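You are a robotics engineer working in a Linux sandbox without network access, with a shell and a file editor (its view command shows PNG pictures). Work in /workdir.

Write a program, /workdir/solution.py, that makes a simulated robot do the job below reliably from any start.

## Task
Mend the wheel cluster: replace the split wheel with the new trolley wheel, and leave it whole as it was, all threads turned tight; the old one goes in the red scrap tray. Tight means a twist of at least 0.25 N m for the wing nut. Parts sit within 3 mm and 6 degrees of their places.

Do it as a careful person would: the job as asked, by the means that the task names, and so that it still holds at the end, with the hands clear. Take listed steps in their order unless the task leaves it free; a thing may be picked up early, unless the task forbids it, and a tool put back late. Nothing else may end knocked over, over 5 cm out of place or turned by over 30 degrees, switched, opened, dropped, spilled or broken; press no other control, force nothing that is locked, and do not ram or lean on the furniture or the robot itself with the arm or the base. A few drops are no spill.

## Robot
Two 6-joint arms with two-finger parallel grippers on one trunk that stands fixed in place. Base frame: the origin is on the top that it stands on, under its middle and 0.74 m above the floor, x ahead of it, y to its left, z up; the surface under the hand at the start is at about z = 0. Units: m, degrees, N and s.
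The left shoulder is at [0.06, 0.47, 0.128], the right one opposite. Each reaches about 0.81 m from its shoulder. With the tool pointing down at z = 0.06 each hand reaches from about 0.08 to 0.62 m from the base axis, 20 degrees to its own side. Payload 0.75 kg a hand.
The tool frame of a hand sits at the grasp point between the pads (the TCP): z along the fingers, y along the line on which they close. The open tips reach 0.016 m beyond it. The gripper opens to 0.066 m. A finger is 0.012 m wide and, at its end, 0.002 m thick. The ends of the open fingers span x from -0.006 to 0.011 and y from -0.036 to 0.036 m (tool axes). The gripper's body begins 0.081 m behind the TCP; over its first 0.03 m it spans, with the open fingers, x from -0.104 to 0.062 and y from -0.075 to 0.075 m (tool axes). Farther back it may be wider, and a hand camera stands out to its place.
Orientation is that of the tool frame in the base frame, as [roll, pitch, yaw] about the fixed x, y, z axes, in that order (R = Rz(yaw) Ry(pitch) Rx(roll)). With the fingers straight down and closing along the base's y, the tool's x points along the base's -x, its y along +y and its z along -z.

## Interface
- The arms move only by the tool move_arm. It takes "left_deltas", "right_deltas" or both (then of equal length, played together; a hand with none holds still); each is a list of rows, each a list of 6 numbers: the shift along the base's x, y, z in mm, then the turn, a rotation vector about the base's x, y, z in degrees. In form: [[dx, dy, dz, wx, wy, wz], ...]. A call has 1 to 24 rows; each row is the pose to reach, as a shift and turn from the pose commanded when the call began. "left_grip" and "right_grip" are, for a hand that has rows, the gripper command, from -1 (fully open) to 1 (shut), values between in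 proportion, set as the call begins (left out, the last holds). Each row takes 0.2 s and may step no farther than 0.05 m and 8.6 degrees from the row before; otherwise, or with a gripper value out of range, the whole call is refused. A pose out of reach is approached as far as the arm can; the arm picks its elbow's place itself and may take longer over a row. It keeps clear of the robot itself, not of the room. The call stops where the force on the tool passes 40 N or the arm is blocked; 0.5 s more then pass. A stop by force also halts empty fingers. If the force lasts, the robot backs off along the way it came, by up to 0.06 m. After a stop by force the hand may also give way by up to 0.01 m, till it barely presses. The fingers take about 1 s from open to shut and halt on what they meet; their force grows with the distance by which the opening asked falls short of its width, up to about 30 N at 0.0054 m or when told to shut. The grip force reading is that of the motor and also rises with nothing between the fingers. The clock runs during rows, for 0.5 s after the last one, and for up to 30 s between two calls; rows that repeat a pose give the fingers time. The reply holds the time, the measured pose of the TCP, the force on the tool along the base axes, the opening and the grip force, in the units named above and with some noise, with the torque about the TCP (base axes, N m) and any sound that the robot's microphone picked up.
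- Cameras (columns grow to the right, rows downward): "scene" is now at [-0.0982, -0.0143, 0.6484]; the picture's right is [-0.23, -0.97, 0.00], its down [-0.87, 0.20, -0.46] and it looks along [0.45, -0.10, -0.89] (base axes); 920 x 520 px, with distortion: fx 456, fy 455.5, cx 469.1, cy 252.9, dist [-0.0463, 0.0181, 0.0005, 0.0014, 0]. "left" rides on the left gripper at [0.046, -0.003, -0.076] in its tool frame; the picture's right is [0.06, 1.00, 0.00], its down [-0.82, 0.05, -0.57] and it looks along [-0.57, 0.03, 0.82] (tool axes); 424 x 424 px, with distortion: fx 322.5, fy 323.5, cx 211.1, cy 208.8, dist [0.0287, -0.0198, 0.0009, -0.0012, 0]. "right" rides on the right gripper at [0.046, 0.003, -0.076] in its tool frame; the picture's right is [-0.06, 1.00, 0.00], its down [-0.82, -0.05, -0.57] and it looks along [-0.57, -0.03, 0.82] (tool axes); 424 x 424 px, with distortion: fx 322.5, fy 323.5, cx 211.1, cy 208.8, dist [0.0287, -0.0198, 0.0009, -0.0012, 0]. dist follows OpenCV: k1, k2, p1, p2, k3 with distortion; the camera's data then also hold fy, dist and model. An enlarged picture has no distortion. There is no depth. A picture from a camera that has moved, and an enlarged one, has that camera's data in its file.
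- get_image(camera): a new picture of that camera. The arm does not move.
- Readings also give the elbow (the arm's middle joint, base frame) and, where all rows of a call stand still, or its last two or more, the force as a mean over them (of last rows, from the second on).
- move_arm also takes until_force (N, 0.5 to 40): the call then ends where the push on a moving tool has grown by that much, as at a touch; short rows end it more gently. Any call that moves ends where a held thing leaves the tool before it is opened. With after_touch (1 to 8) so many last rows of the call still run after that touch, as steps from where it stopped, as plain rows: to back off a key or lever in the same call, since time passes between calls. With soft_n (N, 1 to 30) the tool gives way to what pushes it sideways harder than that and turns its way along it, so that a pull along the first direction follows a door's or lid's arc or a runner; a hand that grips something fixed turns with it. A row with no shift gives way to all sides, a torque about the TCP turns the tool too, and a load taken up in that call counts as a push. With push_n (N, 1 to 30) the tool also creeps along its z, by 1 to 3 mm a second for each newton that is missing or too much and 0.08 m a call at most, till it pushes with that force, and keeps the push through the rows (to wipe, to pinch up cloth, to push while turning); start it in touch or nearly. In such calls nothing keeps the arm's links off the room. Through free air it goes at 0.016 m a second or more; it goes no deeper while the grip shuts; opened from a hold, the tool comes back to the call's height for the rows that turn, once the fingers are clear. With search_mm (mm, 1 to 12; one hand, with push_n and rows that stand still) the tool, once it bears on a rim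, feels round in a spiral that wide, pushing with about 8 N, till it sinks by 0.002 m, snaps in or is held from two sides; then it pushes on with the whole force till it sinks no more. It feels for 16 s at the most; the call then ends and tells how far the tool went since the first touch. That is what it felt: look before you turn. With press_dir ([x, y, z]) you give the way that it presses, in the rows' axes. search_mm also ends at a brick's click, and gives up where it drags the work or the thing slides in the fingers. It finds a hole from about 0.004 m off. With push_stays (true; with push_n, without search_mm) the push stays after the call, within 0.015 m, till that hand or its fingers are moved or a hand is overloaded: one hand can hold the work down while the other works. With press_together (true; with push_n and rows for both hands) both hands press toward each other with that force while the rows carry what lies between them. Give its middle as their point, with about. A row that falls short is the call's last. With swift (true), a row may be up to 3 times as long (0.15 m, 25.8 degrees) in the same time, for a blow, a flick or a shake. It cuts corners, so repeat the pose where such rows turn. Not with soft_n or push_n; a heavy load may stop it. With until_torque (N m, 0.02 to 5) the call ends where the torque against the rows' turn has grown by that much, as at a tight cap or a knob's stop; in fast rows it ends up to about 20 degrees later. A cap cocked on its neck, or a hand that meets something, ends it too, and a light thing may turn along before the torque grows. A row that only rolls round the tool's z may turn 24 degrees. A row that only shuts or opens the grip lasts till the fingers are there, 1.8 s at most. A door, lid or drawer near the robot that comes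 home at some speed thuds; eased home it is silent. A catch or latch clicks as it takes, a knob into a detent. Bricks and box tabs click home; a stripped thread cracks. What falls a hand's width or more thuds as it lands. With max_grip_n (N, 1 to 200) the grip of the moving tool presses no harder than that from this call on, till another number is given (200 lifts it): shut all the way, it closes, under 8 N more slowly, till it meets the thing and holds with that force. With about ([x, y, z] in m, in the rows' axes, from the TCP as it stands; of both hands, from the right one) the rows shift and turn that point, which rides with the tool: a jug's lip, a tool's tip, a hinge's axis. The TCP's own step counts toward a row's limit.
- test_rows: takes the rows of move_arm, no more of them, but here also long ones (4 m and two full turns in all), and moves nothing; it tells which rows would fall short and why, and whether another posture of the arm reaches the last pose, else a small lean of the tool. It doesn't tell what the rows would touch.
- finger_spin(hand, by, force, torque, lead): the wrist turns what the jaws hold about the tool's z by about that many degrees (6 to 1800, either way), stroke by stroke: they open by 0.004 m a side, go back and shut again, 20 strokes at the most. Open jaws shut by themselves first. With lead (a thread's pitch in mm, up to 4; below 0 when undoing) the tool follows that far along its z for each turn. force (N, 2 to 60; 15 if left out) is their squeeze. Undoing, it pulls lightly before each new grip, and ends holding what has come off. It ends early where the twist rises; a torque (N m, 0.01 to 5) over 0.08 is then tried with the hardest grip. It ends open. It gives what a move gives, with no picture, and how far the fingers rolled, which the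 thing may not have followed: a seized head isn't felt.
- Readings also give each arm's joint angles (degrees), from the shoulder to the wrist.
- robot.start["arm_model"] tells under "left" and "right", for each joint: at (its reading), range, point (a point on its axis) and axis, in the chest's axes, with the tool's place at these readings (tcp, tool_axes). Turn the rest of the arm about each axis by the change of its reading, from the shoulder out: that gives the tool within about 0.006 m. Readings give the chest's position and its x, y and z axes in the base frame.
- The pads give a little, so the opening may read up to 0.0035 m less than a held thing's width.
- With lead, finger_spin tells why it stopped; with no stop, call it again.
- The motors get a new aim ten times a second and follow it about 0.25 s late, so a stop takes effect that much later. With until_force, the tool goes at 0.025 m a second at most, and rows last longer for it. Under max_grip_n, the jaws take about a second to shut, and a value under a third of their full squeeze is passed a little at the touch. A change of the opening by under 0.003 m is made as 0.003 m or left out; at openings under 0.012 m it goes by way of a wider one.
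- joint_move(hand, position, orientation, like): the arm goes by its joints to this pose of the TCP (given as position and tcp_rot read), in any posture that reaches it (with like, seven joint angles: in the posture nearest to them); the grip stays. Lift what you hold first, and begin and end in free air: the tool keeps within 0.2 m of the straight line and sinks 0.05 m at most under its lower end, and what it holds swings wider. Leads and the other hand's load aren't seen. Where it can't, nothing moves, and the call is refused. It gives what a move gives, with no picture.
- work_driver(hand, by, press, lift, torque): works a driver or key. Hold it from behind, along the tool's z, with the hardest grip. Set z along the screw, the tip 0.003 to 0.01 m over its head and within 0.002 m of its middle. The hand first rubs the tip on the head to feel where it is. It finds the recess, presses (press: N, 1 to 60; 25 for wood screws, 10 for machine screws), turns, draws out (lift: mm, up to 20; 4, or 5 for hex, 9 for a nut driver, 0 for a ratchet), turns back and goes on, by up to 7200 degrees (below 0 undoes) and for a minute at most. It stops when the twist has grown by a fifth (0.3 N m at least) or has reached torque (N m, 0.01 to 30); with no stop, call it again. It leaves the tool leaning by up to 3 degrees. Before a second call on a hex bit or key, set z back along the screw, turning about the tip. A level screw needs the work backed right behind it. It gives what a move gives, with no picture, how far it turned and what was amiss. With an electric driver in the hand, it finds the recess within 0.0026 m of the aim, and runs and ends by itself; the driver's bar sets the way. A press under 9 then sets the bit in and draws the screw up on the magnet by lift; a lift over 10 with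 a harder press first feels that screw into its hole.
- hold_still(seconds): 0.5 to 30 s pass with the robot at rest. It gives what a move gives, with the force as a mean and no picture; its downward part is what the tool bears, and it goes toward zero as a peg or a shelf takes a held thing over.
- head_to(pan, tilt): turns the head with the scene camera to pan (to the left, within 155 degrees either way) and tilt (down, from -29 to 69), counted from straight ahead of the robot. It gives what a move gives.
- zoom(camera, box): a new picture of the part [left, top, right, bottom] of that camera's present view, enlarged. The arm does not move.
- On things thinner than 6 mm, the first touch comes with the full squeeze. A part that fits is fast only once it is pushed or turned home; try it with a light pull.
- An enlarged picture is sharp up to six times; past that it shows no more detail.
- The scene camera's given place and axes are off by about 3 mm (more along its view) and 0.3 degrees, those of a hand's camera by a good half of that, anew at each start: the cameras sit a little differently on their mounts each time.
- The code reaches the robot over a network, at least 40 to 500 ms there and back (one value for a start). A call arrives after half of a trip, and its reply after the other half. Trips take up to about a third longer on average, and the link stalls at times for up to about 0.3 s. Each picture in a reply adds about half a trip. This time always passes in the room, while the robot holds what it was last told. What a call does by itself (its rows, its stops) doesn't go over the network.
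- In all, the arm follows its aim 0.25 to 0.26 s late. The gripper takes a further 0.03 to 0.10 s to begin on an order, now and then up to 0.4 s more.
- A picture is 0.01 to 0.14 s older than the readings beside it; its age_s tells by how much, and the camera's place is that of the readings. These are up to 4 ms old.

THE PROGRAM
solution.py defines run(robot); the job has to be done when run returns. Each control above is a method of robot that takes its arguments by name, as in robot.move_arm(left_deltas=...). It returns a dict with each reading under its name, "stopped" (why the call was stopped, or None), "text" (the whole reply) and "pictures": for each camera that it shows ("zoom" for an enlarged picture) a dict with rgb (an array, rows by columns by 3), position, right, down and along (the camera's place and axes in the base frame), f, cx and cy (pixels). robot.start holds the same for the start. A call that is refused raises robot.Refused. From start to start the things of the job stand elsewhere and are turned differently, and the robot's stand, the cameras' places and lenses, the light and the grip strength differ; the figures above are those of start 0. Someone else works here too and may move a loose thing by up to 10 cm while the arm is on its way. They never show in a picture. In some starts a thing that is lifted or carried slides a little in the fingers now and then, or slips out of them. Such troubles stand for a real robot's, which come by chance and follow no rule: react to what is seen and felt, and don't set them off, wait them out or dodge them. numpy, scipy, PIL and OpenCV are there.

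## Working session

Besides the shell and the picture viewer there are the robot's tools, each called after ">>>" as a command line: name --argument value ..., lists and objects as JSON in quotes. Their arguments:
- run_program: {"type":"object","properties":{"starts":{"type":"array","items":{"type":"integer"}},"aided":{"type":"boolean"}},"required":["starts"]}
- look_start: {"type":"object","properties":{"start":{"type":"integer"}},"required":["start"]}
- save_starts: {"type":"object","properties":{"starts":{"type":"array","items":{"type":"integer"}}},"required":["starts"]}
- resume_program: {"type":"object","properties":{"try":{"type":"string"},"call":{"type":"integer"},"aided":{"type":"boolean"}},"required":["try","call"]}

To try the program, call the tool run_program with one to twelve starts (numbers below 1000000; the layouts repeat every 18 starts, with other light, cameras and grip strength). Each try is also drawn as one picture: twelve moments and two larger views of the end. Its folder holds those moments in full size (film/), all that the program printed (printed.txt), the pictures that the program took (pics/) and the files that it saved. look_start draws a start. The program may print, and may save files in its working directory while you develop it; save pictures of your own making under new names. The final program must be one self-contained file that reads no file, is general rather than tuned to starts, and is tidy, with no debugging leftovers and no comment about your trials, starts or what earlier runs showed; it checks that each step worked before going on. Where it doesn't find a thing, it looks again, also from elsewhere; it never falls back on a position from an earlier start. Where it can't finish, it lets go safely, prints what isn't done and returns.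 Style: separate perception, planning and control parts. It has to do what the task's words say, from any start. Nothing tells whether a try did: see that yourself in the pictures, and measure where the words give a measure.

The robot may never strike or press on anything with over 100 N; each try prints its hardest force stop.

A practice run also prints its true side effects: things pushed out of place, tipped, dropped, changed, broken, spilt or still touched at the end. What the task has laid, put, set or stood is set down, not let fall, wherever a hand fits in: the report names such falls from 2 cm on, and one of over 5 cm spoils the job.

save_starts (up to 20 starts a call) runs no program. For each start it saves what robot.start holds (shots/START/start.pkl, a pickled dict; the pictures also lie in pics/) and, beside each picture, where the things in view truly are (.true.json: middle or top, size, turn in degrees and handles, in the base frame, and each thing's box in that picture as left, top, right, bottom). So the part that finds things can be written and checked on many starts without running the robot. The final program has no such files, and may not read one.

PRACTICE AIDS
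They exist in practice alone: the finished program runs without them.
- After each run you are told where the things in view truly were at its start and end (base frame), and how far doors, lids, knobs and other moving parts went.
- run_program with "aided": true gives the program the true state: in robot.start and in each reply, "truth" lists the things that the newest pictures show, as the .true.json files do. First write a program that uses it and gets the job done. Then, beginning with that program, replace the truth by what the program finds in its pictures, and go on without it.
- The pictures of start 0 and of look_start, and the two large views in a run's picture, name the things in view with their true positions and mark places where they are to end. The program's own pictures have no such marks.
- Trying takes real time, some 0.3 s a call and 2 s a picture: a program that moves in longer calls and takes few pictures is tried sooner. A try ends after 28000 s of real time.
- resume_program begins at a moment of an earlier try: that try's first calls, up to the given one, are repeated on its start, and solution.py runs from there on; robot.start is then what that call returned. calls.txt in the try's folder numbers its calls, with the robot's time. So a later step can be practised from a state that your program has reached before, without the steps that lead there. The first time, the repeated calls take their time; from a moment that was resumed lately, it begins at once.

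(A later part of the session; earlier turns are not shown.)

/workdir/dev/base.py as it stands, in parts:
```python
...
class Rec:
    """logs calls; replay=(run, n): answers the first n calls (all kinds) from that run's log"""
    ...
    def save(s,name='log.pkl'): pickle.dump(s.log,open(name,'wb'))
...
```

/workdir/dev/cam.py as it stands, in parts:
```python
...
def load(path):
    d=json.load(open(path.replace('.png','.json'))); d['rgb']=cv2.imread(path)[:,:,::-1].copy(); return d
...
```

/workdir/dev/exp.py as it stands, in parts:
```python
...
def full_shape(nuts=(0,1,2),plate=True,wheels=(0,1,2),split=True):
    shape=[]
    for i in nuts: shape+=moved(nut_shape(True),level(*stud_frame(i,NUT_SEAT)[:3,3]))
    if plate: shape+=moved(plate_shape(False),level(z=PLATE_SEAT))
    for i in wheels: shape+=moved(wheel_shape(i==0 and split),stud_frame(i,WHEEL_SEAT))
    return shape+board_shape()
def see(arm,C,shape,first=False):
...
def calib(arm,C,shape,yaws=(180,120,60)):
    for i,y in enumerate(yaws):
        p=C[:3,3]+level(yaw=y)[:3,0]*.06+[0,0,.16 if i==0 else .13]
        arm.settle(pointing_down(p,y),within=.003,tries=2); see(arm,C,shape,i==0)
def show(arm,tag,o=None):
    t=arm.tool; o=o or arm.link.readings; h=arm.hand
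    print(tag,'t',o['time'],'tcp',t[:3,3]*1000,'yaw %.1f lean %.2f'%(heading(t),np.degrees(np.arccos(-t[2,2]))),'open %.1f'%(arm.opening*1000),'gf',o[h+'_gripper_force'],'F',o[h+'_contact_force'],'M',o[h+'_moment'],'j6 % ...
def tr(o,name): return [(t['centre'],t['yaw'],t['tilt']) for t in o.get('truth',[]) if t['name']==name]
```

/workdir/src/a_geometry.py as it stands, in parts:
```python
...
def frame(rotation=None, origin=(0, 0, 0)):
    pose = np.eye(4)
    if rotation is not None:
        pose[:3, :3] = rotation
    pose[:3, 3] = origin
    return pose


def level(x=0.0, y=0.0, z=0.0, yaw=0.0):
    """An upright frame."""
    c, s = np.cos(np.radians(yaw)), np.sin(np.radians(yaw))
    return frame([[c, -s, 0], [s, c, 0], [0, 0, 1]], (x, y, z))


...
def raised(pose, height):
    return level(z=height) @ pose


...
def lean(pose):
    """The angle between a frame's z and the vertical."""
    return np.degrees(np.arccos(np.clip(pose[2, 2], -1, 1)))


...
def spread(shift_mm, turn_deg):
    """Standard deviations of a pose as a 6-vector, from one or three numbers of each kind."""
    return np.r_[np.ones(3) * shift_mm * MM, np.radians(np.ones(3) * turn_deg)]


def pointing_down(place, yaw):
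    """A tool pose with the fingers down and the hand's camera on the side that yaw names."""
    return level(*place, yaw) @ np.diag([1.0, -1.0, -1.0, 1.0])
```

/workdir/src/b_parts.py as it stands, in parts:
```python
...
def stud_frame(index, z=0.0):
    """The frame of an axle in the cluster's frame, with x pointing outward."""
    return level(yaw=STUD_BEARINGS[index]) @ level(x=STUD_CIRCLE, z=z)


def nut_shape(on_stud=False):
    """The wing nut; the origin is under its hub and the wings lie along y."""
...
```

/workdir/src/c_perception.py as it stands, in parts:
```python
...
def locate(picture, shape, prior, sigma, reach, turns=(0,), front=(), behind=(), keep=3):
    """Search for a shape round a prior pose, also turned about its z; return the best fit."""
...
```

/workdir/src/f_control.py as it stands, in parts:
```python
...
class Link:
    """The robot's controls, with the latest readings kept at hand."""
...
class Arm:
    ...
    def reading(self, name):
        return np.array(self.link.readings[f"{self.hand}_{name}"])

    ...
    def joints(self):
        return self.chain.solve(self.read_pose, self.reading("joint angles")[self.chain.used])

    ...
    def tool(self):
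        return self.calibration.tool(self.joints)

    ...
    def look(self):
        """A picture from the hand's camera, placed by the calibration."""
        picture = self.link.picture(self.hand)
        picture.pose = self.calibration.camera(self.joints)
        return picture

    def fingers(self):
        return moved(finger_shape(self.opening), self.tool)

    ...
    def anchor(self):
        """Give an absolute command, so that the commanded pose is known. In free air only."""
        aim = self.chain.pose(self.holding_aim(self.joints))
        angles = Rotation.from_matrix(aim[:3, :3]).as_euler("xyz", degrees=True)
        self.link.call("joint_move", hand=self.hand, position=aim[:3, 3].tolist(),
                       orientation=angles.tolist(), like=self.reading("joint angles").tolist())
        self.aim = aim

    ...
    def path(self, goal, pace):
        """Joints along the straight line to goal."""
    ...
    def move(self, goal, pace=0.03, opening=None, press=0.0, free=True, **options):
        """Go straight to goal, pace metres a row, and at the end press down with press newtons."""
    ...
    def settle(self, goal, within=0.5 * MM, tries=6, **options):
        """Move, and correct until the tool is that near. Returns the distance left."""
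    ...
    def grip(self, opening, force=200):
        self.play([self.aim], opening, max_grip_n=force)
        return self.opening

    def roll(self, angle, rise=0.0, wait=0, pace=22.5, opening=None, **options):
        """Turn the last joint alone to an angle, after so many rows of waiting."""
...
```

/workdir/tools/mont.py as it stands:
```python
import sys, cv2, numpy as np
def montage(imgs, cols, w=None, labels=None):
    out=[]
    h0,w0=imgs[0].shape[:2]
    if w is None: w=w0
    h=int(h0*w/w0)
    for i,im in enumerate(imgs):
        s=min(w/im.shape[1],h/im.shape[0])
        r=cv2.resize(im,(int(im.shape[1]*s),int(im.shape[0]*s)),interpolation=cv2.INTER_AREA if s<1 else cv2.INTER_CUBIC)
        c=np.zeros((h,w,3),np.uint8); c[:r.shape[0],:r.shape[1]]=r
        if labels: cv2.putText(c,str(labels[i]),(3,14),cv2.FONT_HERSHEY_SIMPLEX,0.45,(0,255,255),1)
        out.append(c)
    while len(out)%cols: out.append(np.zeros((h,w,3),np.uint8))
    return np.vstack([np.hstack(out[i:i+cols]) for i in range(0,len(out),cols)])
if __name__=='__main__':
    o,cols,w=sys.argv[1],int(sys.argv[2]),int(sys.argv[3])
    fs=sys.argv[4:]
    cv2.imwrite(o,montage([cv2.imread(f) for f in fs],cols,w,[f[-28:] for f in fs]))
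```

View /workdir/view/m.png

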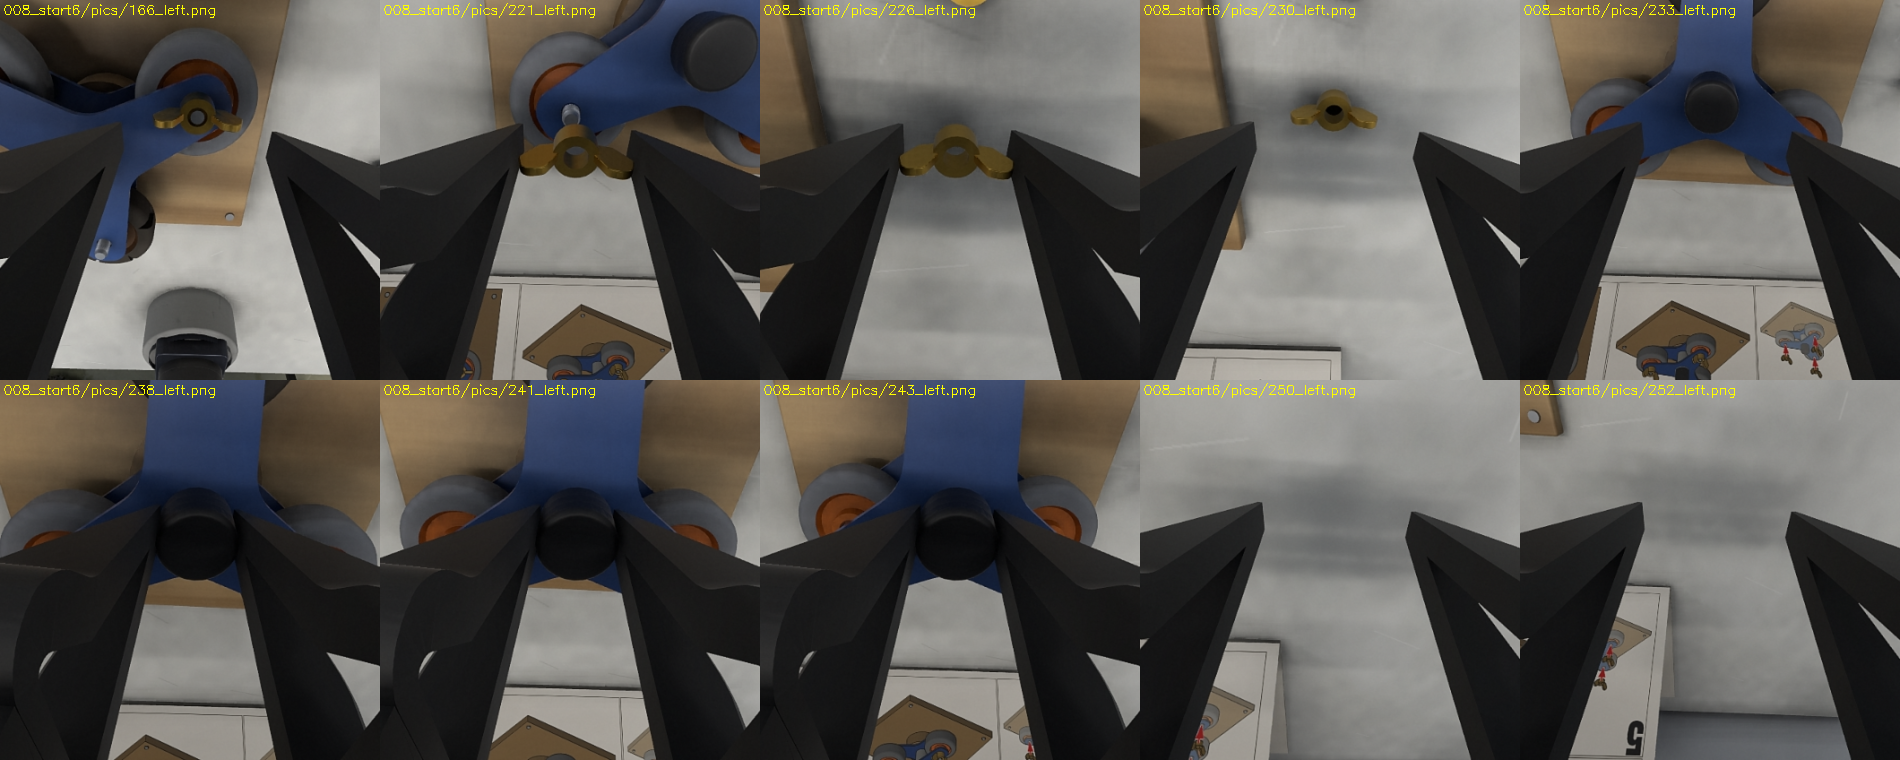

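View /workdir/view/m2.png

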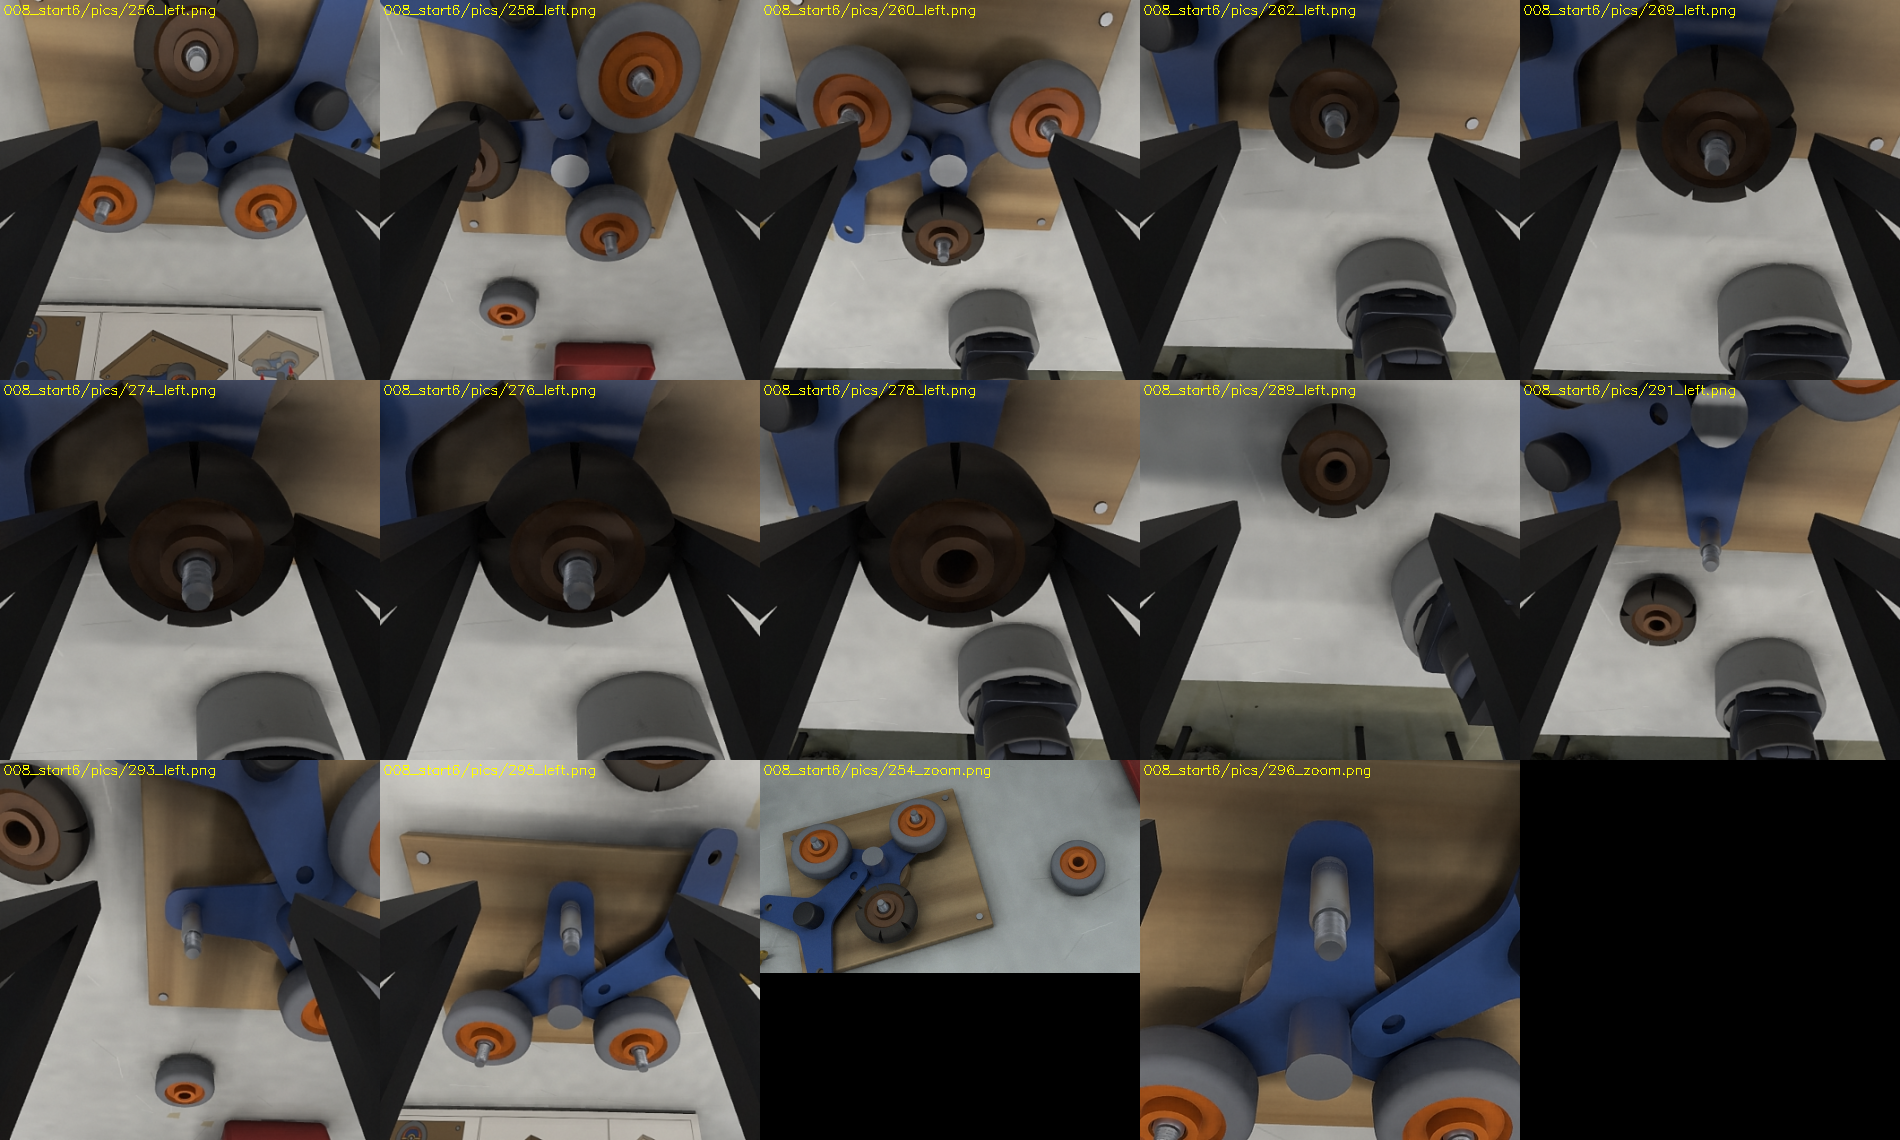

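```bash
cd /workdir && python3 - <<'E'
import pickle,numpy as np
log=pickle.load(open('runs/008_start6/log.pkl','rb'))
for i,(n,k,o) in enumerate(log):
    if o.get('stopped') or 196<i<216:
        t=[(t['centre'],t['yaw'],t['tilt']) for t in o.get('truth',[]) if t['name']=='star plate']
        print(i,n,o.get('time'),o.get('left_position'),o.get('left_opening'),o.get('left_gripper_force'),o['stopped'],t,[(x,o[x]) for x in o if not x.startswith(('left','right','chest','head','truth','pic','text','time','stopped','taken'))], len(k.get('left_deltas',[])))
E
ls -la --time-style=full-iso runs/008_start6 runs/008_start6/pics | head -20
```

```text
197 move_arm 389.8 [0.2334, 0.0599, 0.0862] 0.0503 0.1 None [([0.225, 0.065, 0.073], -90.0, 0)] [] 4
198 move_arm 391.1 [0.2343, 0.0591, 0.0881] 0.0503 0.1 None [([0.225, 0.065, 0.073], -90.0, 0)] [] 4
199 move_arm 392.3 [0.2346, 0.0589, 0.0881] 0.0246 33.5 None [([0.225, 0.065, 0.073], -90.0, 0)] [] 1
200 get_image None None None None None [([0.225, 0.065, 0.073], -90.0, 0)] [] 0
201 move_arm 394.8 [0.2348, 0.0589, 0.1061] 0.0246 33.7 None [([0.225, 0.065, 0.091], -90.0, 0)] [] 9
202 get_image None None None None None [([0.225, 0.065, 0.091], -90.0, 0)] [] 0
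203 move_arm 396.2 [0.2343, 0.0591, 0.1279] 0.0246 33.1 None [([0.225, 0.065, 0.112], -90.0, 0)] [] 4
204 get_image None None None None None [([0.225, 0.065, 0.112], -90.0, 0)] [] 0
205 move_arm 398.5 [0.2893, 0.1845, 0.1285] 0.0 25.8 stopped in row 6 (left hand): the held thing left the tool; the commanded pose is now the measured one [([0.195, 0.146, 0.028], -94.0, 17)] [] 11
206 move_arm 400.7 [0.3269, 0.264, 0.0332] 0.0 25.5 None [([0.195, 0.146, 0.028], -94.0, 17)] [] 8
207 move_arm 402.1 [0.3275, 0.2642, 0.036] 0.0 25.9 None [([0.195, 0.146, 0.028], -94.0, 17)] [] 4
208 move_arm 404.2 [0.3281, 0.2651, 0.023] 0.0 25.8 None [([0.195, 0.146, 0.028], -94.0, 17)] [] 8
209 move_arm 405.6 [0.3283, 0.2651, 0.0232] 0.0499 0.0 None [([0.195, 0.146, 0.028], -94.0, 17)] [] 1
210 move_arm 407.2 [0.3264, 0.2639, 0.0827] 0.0499 0.0 None [([0.195, 0.146, 0.028], -94.0, 17)] [] 5
211 get_image None None None None None [([0.195, 0.146, 0.028], -94.0, 17)] [] 0
212 move_arm 409.0 [0.325, 0.2636, 0.1518] 0.0499 0.1 None [([0.195, 0.146, 0.028], -94.0, 17)] [] 6
213 get_image None None None None None [([0.195, 0.146, 0.028], -94.0, 17)] [] 0
214 get_image None None None None None [([0.195, 0.146, 0.028], -94.0, 17)] [] 0
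215 zoom None None None None None [([0.195, 0.146, 0.028], -94.0, 17)] [('3.95 times; it has an f, cx and cy of its own', '')] 0
runs/008_start6:
total 25300
drwxr-xr-x 4 agent agent     4096 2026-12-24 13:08:37.574562749 +0000 .
drwxr-xr-x 9 agent agent     4096 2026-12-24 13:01:07.950582941 +0000 ..
-rw-r--r-- 1 agent agent     5224 1970-01-01 00:00:00.000000000 +0000 calls.txt
drwxr-xr-x 2 agent agent     4096 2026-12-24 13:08:37.566562749 +0000 film
-rw-r--r-- 1 agent agent  1216112 1970-01-01 00:00:00.000000000 +0000 film.png
-rw-r--r-- 1 agent agent 24657328 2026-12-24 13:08:20.086563534 +0000 log.pkl
drwxr-xr-x 2 agent agent     4096 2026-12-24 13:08:20.025970968 +0000 pics
-rw-r--r-- 1 agent agent     3802 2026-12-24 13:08:19.290563570 +0000 printed.txt
-rw-r--r-- 1 agent agent     3021 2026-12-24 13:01:07.955507589 +0000 solution.py

runs/008_start6/pics:
total 9220
drwxr-xr-x 2 agent agent   4096 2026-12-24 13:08:20.025970968 +0000 .
drwxr-xr-x 4 agent agent   4096 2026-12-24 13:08:37.574562749 +0000 ..
-rw-r--r-- 1 agent agent    274 1970-01-01 00:00:00.000000000 +0000 000_left.json
-rw-r--r-- 1 agent agent 217871 1970-01-01 00:00:00.000000000 +0000 000_left.png
-rw-r--r-- 1 agent agent    277 1970-01-01 00:00:00.000000000 +0000 000_right.json
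-rw-r--r-- 1 agent agent 213206 1970-01-01 00:00:00.000000000 +0000 000_right.png
```

```bash
cd /workdir && python3 tools/mont.py view/m.png 4 480 $(for i in $(seq 0 17); do ls shots/$i/pics/*scene.png; done)
```

```text
(no output)
```

View /workdir/view/m.png

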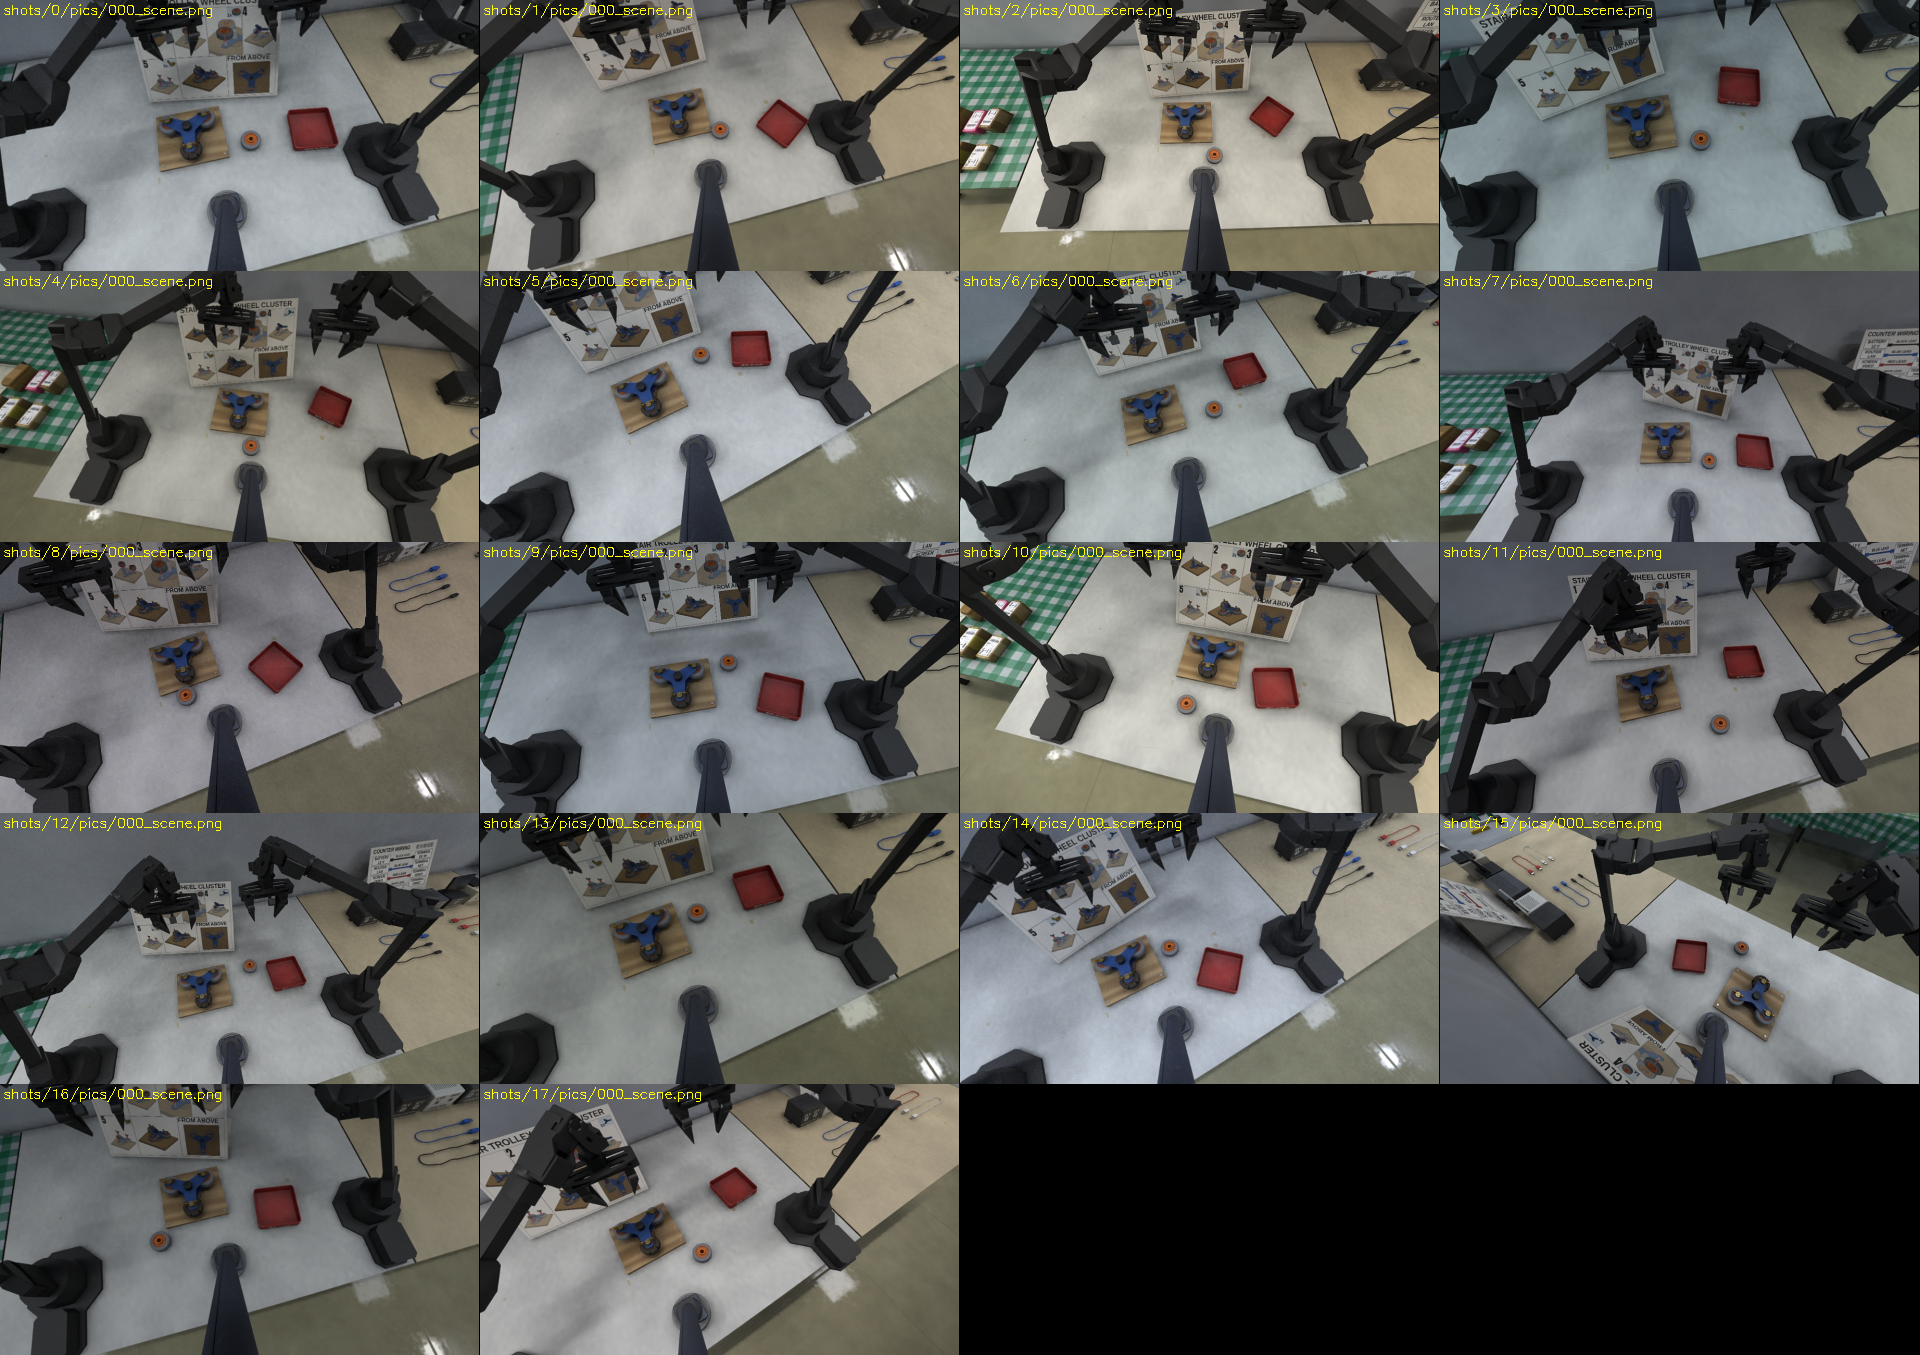

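```bash
cd /workdir && sed -n 52,66p runs/008_start6/calls.txt; cat > solution.py <<'E'
import sys; sys.path.insert(0,'/workdir/dev')
from exp import *
def run(robot):
    rb=Rec(robot,('008',59)); link=Link(rb); L,R=Arm(link,'left'),Arm(link,'right')
    try:
        L.anchor(); R.anchor(); R.move(pointing_down([.2,-.33,.25],180))
        C=level(.24,.065); sh=full_shape(); calib(L,C,sh,(180,90,0))
        p=(C@stud_frame(0))[:3,3]
        L.move(raised(L.tool,.13-L.tool[2,3]))
        L.settle(pointing_down(p+[0,0,.12],0),opening=.05,within=.002); see(L,C,sh)
        L.settle(pointing_down(p+[0,0,.085],0),pace=.008); show(L,'down')
        end=L.joints[5]+180
        for k in range(14):
            if k: L.roll(L.joints[5]-180,wait=3,opening=.05)
            L.grip(0); L.roll(end+1,.000625 if k<13 else 0)
        t=L.tool
        L.move(raised(t,.006),pace=.003,free=False); show(L,'pull'); L.move(raised(t,.03),pace=.006); pic=L.look(); print(len(rb.log),len(rb.queue))
        f=locate(pic,nut_shape(),level(*L.tool[:3,3]-[0,0,.0195]),spread(2,6),.004,front=L.fingers(),behind=full_shape((1,2)))
        hold=inv(L.tool)@f.pose; print(f.support,f.count,hold[:3,3]*1000,lean(f.pose),tr(link.readings,'wing nut'))
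        def at(z):
            g=pointing_down(p+[0,0,z],180); return frame(origin=p+[0,0,z]-(g@hold)[:3,3])@g
        L.settle(at(.079),pace=.006); show(L,'hover'); print(tr(link.readings,'wing nut')[-1])
        L.move(at(.073),pace=.002,free=False,press=1.5); show(L,'on'); print(tr(link.readings,'wing nut')[-1])
        end=L.joints[5]-180
        for k in range(18):
            if k: L.roll(L.joints[5]+180,wait=3,opening=.05); L.grip(0)
            if k<11:
                L.roll(end-1,-.000625,until_torque=.2); show(L,'cw%d'%k); print(tr(link.readings,'wing nut')[-1])
            else:
                a=L.joints[5]; big=False
                for s in range(1,37):
                    if s%3 and not big: continue
                    L.roll(a-5*s,pace=5); m=L.reading('moment')[2]
                    print(k,5*s,'turned %.1f M %.2f open %.1f z %.1f'%(a-L.joints[5],m,L.opening*1000,L.tool[2,3]*1000),tr(link.readings,'wing nut')[-1],[l for l in link.readings['text'].split('\n') if not l.startswith(('left','right','chest','head','time'))])
                    big=big or abs(m)>.1
                    if L.opening<.03: return
                if big: return
    finally: rb.save()
E
```

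```text
52 107.5 s move_arm
53 108.9 s move_arm
54 111.2 s move_arm
55 114.4 s move_arm
56 115.6 s move_arm
57 117.9 s move_arm
58 119.7 s move_arm
59 121.9 s move_arm
60 121.9 s get_image
61 124.4 s move_arm
62 126.3 s move_arm
63 127.7 s move_arm
64 129.1 s move_arm
65 130.5 s move_arm
66 130.5 s get_image
```

>>> resume_program --try "008_start6" --call 59 --aided true

```text
start 6: the program ran to its end; ended at 244 s after 72 calls; force stops 0; side effects: stair nut is still touched; picture: runs/009_start6/film.png
truly, at the start (base frame, m): trolley wheel middle [0.27, 0.013, 0.047], turned -90.0 degrees; trolley wheel middle [0.27, 0.117, 0.047], turned -90.0 degrees; trolley wheel middle [0.185, -0.141, 0.014], turned 123.0 degrees; star plate middle [0.225, 0.065, 0.073], turned -90.0 degrees; wing nut middle [0.27, 0.013, 0.075], turned -90.0 degrees; wing nut middle [0.27, 0.117, 0.075], turned -90.0 degrees; wing nut middle [0.18, 0.065, 0.075], turned -90.0 degrees; split wheel middle [0.18, 0.065, 0.047], turned -90.0 degrees; red scrap tray top [0.304, -0.303, 0.004], turned -90.0 degrees; scrap tray middle [0.304, -0.303, 0.015], turned -90.0 degrees; wheel cluster leaflet middle [0.561, 0.029, 0.133], turned -89.0 degrees
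truly, at the end (base frame, m): trolley wheel middle [0.27, 0.013, 0.047], turned -90.0 degrees; trolley wheel middle [0.27, 0.117, 0.047], turned -90.0 degrees; trolley wheel middle [0.185, -0.141, 0.014], turned 123.0 degrees; star plate middle [0.225, 0.065, 0.073], turned -90.0 degrees; wing nut middle [0.27, 0.013, 0.075], turned -90.0 degrees; wing nut middle [0.27, 0.117, 0.075], turned -90.0 degrees; wing nut middle [0.18, 0.065, 0.075], turned -96.0 degrees; split wheel middle [0.18, 0.065, 0.047], turned -90.0 degrees; red scrap tray top [0.304, -0.303, 0.004], turned -90.0 degrees; scrap tray middle [0.304, -0.303, 0.015], turned -90.0 degrees; wheel cluster leaflet middle [0.561, 0.029, 0.133], turned -89.0 degrees
4.3 M 0.08 open 34.5 z 83.9 ([0.18, 0.065, 0.076], 59.0, 0) []
11 30 turned 29.5 M 0.06 open 34.5 z 83.8 ([0.18, 0.065, 0.076], 54.0, 0) []
11 35 turned 34.7 M 0.06 open 34.5 z 83.7 ([0.18, 0.065, 0.076], 48.0, 0) []
11 40 turned 39.5 M 0.07 open 34.5 z 83.7 ([0.18, 0.065, 0.076], 44.0, 0) []
11 45 turned 44.6 M 0.08 open 34.5 z 83.6 ([0.18, 0.065, 0.076], 39.0, 0) []
11 50 turned 49.4 M 0.11 open 34.5 z 83.6 ([0.18, 0.065, 0.076], 34.0, 0) []
11 55 turned 54.7 M 0.03 open 34.5 z 83.6 ([0.18, 0.065, 0.076], 29.0, 0) []
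11 60 turned 59.5 M 0.02 open 34.5 z 83.5 ([0.18, 0.065, 0.076], 24.0, 0) []
11 65 turned 64.5 M 0.02 open 34.5 z 83.6 ([0.18, 0.065, 0.076], 19.0, 0) []
11 70 turned 69.5 M -0.01 open 34.5 z 83.5 ([0.18, 0.065, 0.075], 14.0, 0) []
11 75 turned 74.6 M 0.05 open 34.4 z 83.4 ([0.18, 0.065, 0.075], 9.0, 0) []
11 80 turned 79.4 M 0.05 open 34.4 z 83.4 ([0.18, 0.065, 0.075], 4.0, 0) []
11 85 turned 84.8 M 0.06 open 34.4 z 83.5 ([0.18, 0.065, 0.075], -2.0, 0) []
11 90 turned 89.4 M 0.04 open 34.4 z 83.4 ([0.18, 0.065, 0.075], -6.0, 0) []
11 95 turned 94.5 M 0.02 open 34.4 z 83.4 ([0.18, 0.065, 0.075], -11.0, 0) []
11 100 turned 99.5 M 0.05 open 34.4 z 83.4 ([0.18, 0.065, 0.075], -16.0, 0) []
11 105 turned 104.5 M 0.00 open 34.4 z 83.4 ([0.18, 0.065, 0.075], -21.0, 0) []
11 110 turned 109.6 M 0.08 open 34.4 z 83.3 ([0.18, 0.065, 0.075], -26.0, 0) []
11 115 turned 114.7 M 0.04 open 34.4 z 83.3 ([0.18, 0.065, 0.075], -32.0, 0) []
11 120 turned 119.7 M 0.07 open 34.4 z 83.3 ([0.18, 0.065, 0.075], -37.0, 0) []
11 125 turned 124.6 M 0.06 open 34.4 z 83.0 ([0.18, 0.065, 0.075], -41.0, 0) []
11 130 turned 129.6 M 0.10 open 34.4 z 83.0 ([0.18, 0.065, 0.075], -46.0, 0) []
11 135 turned 134.2 M 0.13 open 34.4 z 83.0 ([0.18, 0.065, 0.075], -51.0, 0) []
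11 140 turned 139.5 M 0.04 open 34.4 z 82.9 ([0.18, 0.065, 0.075], -56.0, 0) []
11 145 turned 144.5 M 0.07 open 34.4 z 82.9 ([0.18, 0.065, 0.075], -61.0, 0) []
11 150 turned 149.3 M 0.12 open 34.4 z 82.9 ([0.18, 0.065, 0.075], -66.0, 0) []
11 155 turned 154.6 M 0.07 open 34.4 z 82.9 ([0.18, 0.065, 0.075], -71.0, 0) []
11 160 turned 159.3 M 0.10 open 34.4 z 82.8 ([0.18, 0.065, 0.075], -76.0, 0) []
11 165 turned 164.3 M 0.07 open 34.4 z 82.8 ([0.18, 0.065, 0.075], -81.0, 0) []
11 170 turned 169.4 M 0.03 open 34.4 z 82.8 ([0.18, 0.065, 0.075], -86.0, 0) []
11 175 turned 174.3 M 0.06 open 34.4 z 83.1 ([0.18, 0.065, 0.075], -91.0, 0) []
11 180 turned 179.3 M 0.04 open 34.4 z 83.1 ([0.18, 0.065, 0.075], -96.0, 0) []
```

```bash
cd /workdir; cat runs/009_start6/printed.txt | cut -c1-180 | head -42; tail -3 runs/009_start6/calls.txt; head -2 runs/009_start6/calls.txt
```

```text
see 0.92 510 [-20.87 -12.53  -1.06] [-3.93  4.25  3.82]
see 0.93 620 [-0.62  0.79 -0.22] [ 0.21  0.46 -0.04]
see 0.93 618 [-0.07  0.17 -1.09] [-0.11 -0.19  0.04]
see 0.92 293 [ 0.71 -1.15  0.09] [-0.04 -0.41  0.03]
down t 26.0 tcp [179.73  64.81  85.05] yaw -0.1 lean 0.05 open 50.0 gf 0.1 F [-0.4, 1.6, -2.8] M [-0.04, -0.03, -0.03] j6 -104.5 None []
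pull t 119.7 tcp [180.79  64.16  98.21] yaw -179.7 lean 0.18 open 34.5 gf 33.2 F [1.0, -0.4, -1.4] M [0.09, 0.01, 0.03] j6 75.8 None []
--- live from here
61 0
0.7325581395348837 63 [-1.76 -0.47 19.35] 2.857032139037591 [([0.27, 0.013, 0.075], -90.0, 0), ([0.27, 0.117, 0.075], -90.0, 0), ([0.182, 0.064, 0.114], -90.0, 3)]
hover t 128.3 tcp [178.11  65.91  98.53] yaw -179.9 lean 0.20 open 34.5 gf 32.9 F [-0.9, 1.0, -1.6] M [0.05, 0.03, -0.01] j6 75.8 None []
([0.179, 0.065, 0.091], -90.0, 3)
on t 130.3 tcp [179.11  65.45  89.9 ] yaw -179.9 lean 0.20 open 34.3 gf 33.0 F [2.3, -4.7, -2.6] M [0.11, -0.06, 0.0] j6 75.8 None []
([0.18, 0.065, 0.083], -90.0, 0)
cw0 t 132.7 tcp [180.66  65.03  89.21] yaw 0.1 lean 0.21 open 34.3 gf 32.8 F [2.1, -4.1, -7.5] M [-0.02, -0.04, 0.01] j6 -104.3 None []
([0.18, 0.065, 0.082], 90.0, 0)
cw1 t 139.8 tcp [180.55  65.14  88.71] yaw -0.0 lean 0.20 open 34.4 gf 33.2 F [2.7, -4.1, 0.2] M [-0.05, -0.05, 0.04] j6 -104.4 None []
([0.18, 0.065, 0.081], -91.0, 0)
cw2 t 146.7 tcp [180.94  65.22  88.23] yaw 0.1 lean 0.29 open 34.4 gf 32.7 F [1.6, -4.4, 0.9] M [0.0, -0.04, 0.03] j6 -104.3 None []
([0.18, 0.065, 0.081], 89.0, 0)
cw3 t 154.6 tcp [180.72  65.14  87.81] yaw 0.2 lean 0.20 open 34.4 gf 33.1 F [1.1, -2.2, -2.7] M [0.02, -0.07, 0.05] j6 -104.2 None []
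([0.18, 0.065, 0.08], -91.0, 0)
cw4 t 161.7 tcp [180.92  65.13  87.44] yaw -0.1 lean 0.29 open 34.5 gf 32.5 F [2.3, -4.6, -2.4] M [-0.04, -0.06, 0.03] j6 -104.4 None []
([0.18, 0.065, 0.08], 88.0, 0)
cw5 t 168.8 tcp [180.61  65.13  86.64] yaw 0.1 lean 0.29 open 34.5 gf 33.2 F [3.1, -5.1, -0.3] M [-0.04, -0.01, 0.03] j6 -104.2 None []
([0.18, 0.065, 0.079], -93.0, 0)
cw6 t 175.5 tcp [180.78  65.14  86.32] yaw 0.2 lean 0.28 open 34.5 gf 33.0 F [3.7, -3.6, -1.3] M [0.03, 0.08, 0.09] j6 -104.1 None []
([0.18, 0.065, 0.078], 87.0, 0)
cw7 t 183.4 tcp [180.96  65.14  85.52] yaw 0.2 lean 0.28 open 34.5 gf 33.0 F [3.3, -5.6, 0.6] M [0.1, -0.04, 0.02] j6 -104.1 None []
([0.18, 0.065, 0.078], -94.0, 0)
cw8 t 190.5 tcp [180.76  65.07  85.22] yaw 0.2 lean 0.19 open 34.5 gf 32.6 F [2.6, -4.5, -0.9] M [0.03, 0.05, 0.08] j6 -104.2 None []
([0.18, 0.065, 0.077], 85.0, 0)
cw9 t 197.4 tcp [180.74  65.16  84.42] yaw -0.1 lean 0.25 open 34.5 gf 33.3 F [0.7, -0.9, -0.4] M [-0.18, -0.02, 0.1] j6 -104.4 None []
([0.18, 0.065, 0.076], -96.0, 0)
cw10 t 205.2 tcp [180.46  65.26  83.95] yaw 0.1 lean 0.27 open 34.5 gf 32.6 F [2.0, -5.8, -0.4] M [-0.03, -0.03, 0.03] j6 -104.2 None []
([0.18, 0.065, 0.076], 83.0, 0)
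11 15 turned 14.3 M 0.11 open 34.5 z 83.9 ([0.18, 0.065, 0.076], 69.0, 0) []
11 20 turned 19.4 M 0.10 open 34.5 z 83.9 ([0.18, 0.065, 0.076], 64.0, 0) []
11 25 turned 24.3 M 0.08 open 34.5 z 83.9 ([0.18, 0.065, 0.076], 59.0, 0) []
11 30 turned 29.5 M 0.06 open 34.5 z 83.8 ([0.18, 0.065, 0.076], 54.0, 0) []
11 35 turned 34.7 M 0.06 open 34.5 z 83.7 ([0.18, 0.065, 0.076], 48.0, 0) []
11 40 turned 39.5 M 0.07 open 34.5 z 83.7 ([0.18, 0.065, 0.076], 44.0, 0) []
11 45 turned 44.6 M 0.08 open 34.5 z 83.6 ([0.18, 0.065, 0.076], 39.0, 0) []
129 242.4 s move_arm
130 243.2 s move_arm
131 244.0 s move_arm
1 0.8 s joint_move
2 1.6 s joint_move
```

```bash
cd /workdir && python3 - <<'E'
s=open('solution.py').read()
s=s.replace("('008',59)","('009',131)")
s=s.replace("""                if big: return
""","""                if k==11: break
        L.roll(L.joints[5]+180,wait=3,opening=.05); L.grip(0); a=L.joints[5]
        for s in range(1,60):
            L.roll(a-3*s,pace=5); m=L.reading('moment')[2]
            print(3*s,'turned %.1f lag %.2f M %.2f open %.1f z %.1f'%(a-L.joints[5],3*s-(a-L.joints[5]),m,L.opening*1000,L.tool[2,3]*1000),tr(link.readings,'wing nut')[-1],[l for l in link.readings['text'].split('\\n') if not l.startswith(('left','right','chest','head','time'))])
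            if L.opening<.03: return
""").replace("print(k,5*s,","0 and print(k,5*s,")
open('solution.py','w').write(s)
E
```

```text
(no output)
```

>>> resume_program --try "009_start6" --call 131 --aided true

```text
start 6: the program ran to its end; ended at 271 s after 31 calls; force stops 0; side effects: stair nut is still touched; picture: runs/010_start6/film.png
truly, at the start (base frame, m): trolley wheel middle [0.27, 0.013, 0.047], turned -90.0 degrees; trolley wheel middle [0.27, 0.117, 0.047], turned -90.0 degrees; trolley wheel middle [0.185, -0.141, 0.014], turned 123.0 degrees; star plate middle [0.225, 0.065, 0.073], turned -90.0 degrees; wing nut middle [0.27, 0.013, 0.075], turned -90.0 degrees; wing nut middle [0.27, 0.117, 0.075], turned -90.0 degrees; wing nut middle [0.18, 0.065, 0.075], turned -90.0 degrees; split wheel middle [0.18, 0.065, 0.047], turned -90.0 degrees; red scrap tray top [0.304, -0.303, 0.004], turned -90.0 degrees; scrap tray middle [0.304, -0.303, 0.015], turned -90.0 degrees; wheel cluster leaflet middle [0.561, 0.029, 0.133], turned -89.0 degrees
truly, at the end (base frame, m): trolley wheel middle [0.27, 0.013, 0.047], turned -90.0 degrees; trolley wheel middle [0.27, 0.117, 0.047], turned -90.0 degrees; trolley wheel middle [0.185, -0.141, 0.014], turned 123.0 degrees; star plate middle [0.225, 0.065, 0.073], turned -90.0 degrees; wing nut middle [0.27, 0.013, 0.075], turned -90.0 degrees; wing nut middle [0.27, 0.117, 0.075], turned -90.0 degrees; wing nut middle [0.18, 0.065, 0.075], turned -154.0 degrees; split wheel middle [0.18, 0.065, 0.047], turned -90.0 degrees; red scrap tray top [0.304, -0.303, 0.004], turned -90.0 degrees; scrap tray middle [0.304, -0.303, 0.015], turned -90.0 degrees; wheel cluster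 leaflet middle [0.561, 0.029, 0.133], turned -89.0 degrees
 0.076], 83.0, 0)
--- live from here
3 turned 2.3 lag 0.68 M 0.16 open 34.3 z 83.3 ([0.18, 0.065, 0.075], -103.0, 0) []
6 turned 5.4 lag 0.62 M 0.19 open 34.3 z 83.2 ([0.18, 0.065, 0.075], -106.0, 0) []
9 turned 8.3 lag 0.73 M 0.21 open 34.2 z 83.2 ([0.18, 0.065, 0.075], -109.0, 0) []
12 turned 11.2 lag 0.83 M 0.18 open 34.3 z 83.2 ([0.18, 0.065, 0.075], -112.0, 0) []
15 turned 13.8 lag 1.18 M 0.27 open 34.2 z 83.2 ([0.18, 0.065, 0.075], -115.0, 0) []
18 turned 17.0 lag 0.95 M 0.25 open 34.2 z 83.2 ([0.18, 0.065, 0.075], -118.0, 0) []
21 turned 19.4 lag 1.58 M 0.38 open 34.2 z 83.2 ([0.18, 0.065, 0.075], -120.0, 0) []
24 turned 22.8 lag 1.22 M 0.37 open 34.2 z 83.2 ([0.18, 0.065, 0.075], -123.0, 0) []
27 turned 25.1 lag 1.85 M 0.40 open 34.2 z 83.2 ([0.18, 0.065, 0.075], -126.0, 0) []
30 turned 28.0 lag 2.01 M 0.51 open 34.2 z 83.2 ([0.18, 0.065, 0.075], -128.0, 0) []
33 turned 30.6 lag 2.39 M 0.54 open 34.2 z 83.2 ([0.18, 0.065, 0.075], -131.0, 0) []
36 turned 33.5 lag 2.45 M 0.55 open 34.3 z 83.2 ([0.18, 0.065, 0.075], -134.0, 0) []
39 turned 36.3 lag 2.72 M 0.67 open 34.3 z 83.2 ([0.18, 0.065, 0.075], -137.0, 0) []
42 turned 39.1 lag 2.92 M 0.69 open 34.3 z 83.1 ([0.18, 0.065, 0.075], -139.0, 0) []
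45 turned 41.8 lag 3.15 M 0.75 open 34.3 z 83.1 ([0.18, 0.065, 0.075], -142.0, 0) []
48 turned 44.5 lag 3.50 M 0.76 open 34.3 z 83.1 ([0.18, 0.065, 0.075], -144.0, 0) []
51 turned 47.4 lag 3.62 M 0.87 open 34.3 z 83.1 ([0.18, 0.065, 0.075], -147.0, 0) []
54 turned 50.2 lag 3.84 M 0.97 open 34.3 z 83.1 ([0.18, 0.065, 0.075], -150.0, 0) []
57 turned 53.2 lag 3.83 M 1.01 open 34.3 z 83.5 ([0.18, 0.065, 0.075], -152.0, 0) []
60 turned 56.2 lag 3.82 M 0.94 open 34.4 z 83.4 ([0.18, 0.065, 0.075], -153.0, 0) []
63 turned 59.6 lag 3.45 M 0.94 open 34.5 z 83.0 ([0.18, 0.065, 0.075], -153.0, 0) []
66 turned 62.4 lag 3.60 M 0.85 open 34.6 z 83.0 ([0.18, 0.065, 0.075], -153.0, 0) []
69 turned 65.5 lag 3.45 M 0.90 open 34.5 z 82.9 ([0.18, 0.065, 0.075], -154.0, 0) []
72 turned 68.4 lag 3.58 M 0.88 open 34.4 z 82.8 ([0.18, 0.065, 0.075], -154.0, 0) []
75 turned 71.6 lag 3.41 M 0.93 open 34.3 z 82.8 ([0.18, 0.065, 0.075], -154.0, 0) []
78 turned 75.2 lag 2.79 M 0.71 open 34.2 z 82.8 ([0.18, 0.065, 0.075], -155.0, 0) []
81 turned 78.3 lag 2.68 M 0.75 open 33.9 z 82.8 ([0.18, 0.065, 0.075], -155.0, 0) []
84 turned 84.3 lag -0.27 M -0.38 open 30.2 z 82.6 ([0.18, 0.065, 0.075], -155.0, 0) []
87 turned 87.5 lag -0.49 M -0.24 open 22.8 z 82.5 ([0.18, 0.065, 0.075], -154.0, 0) []
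```

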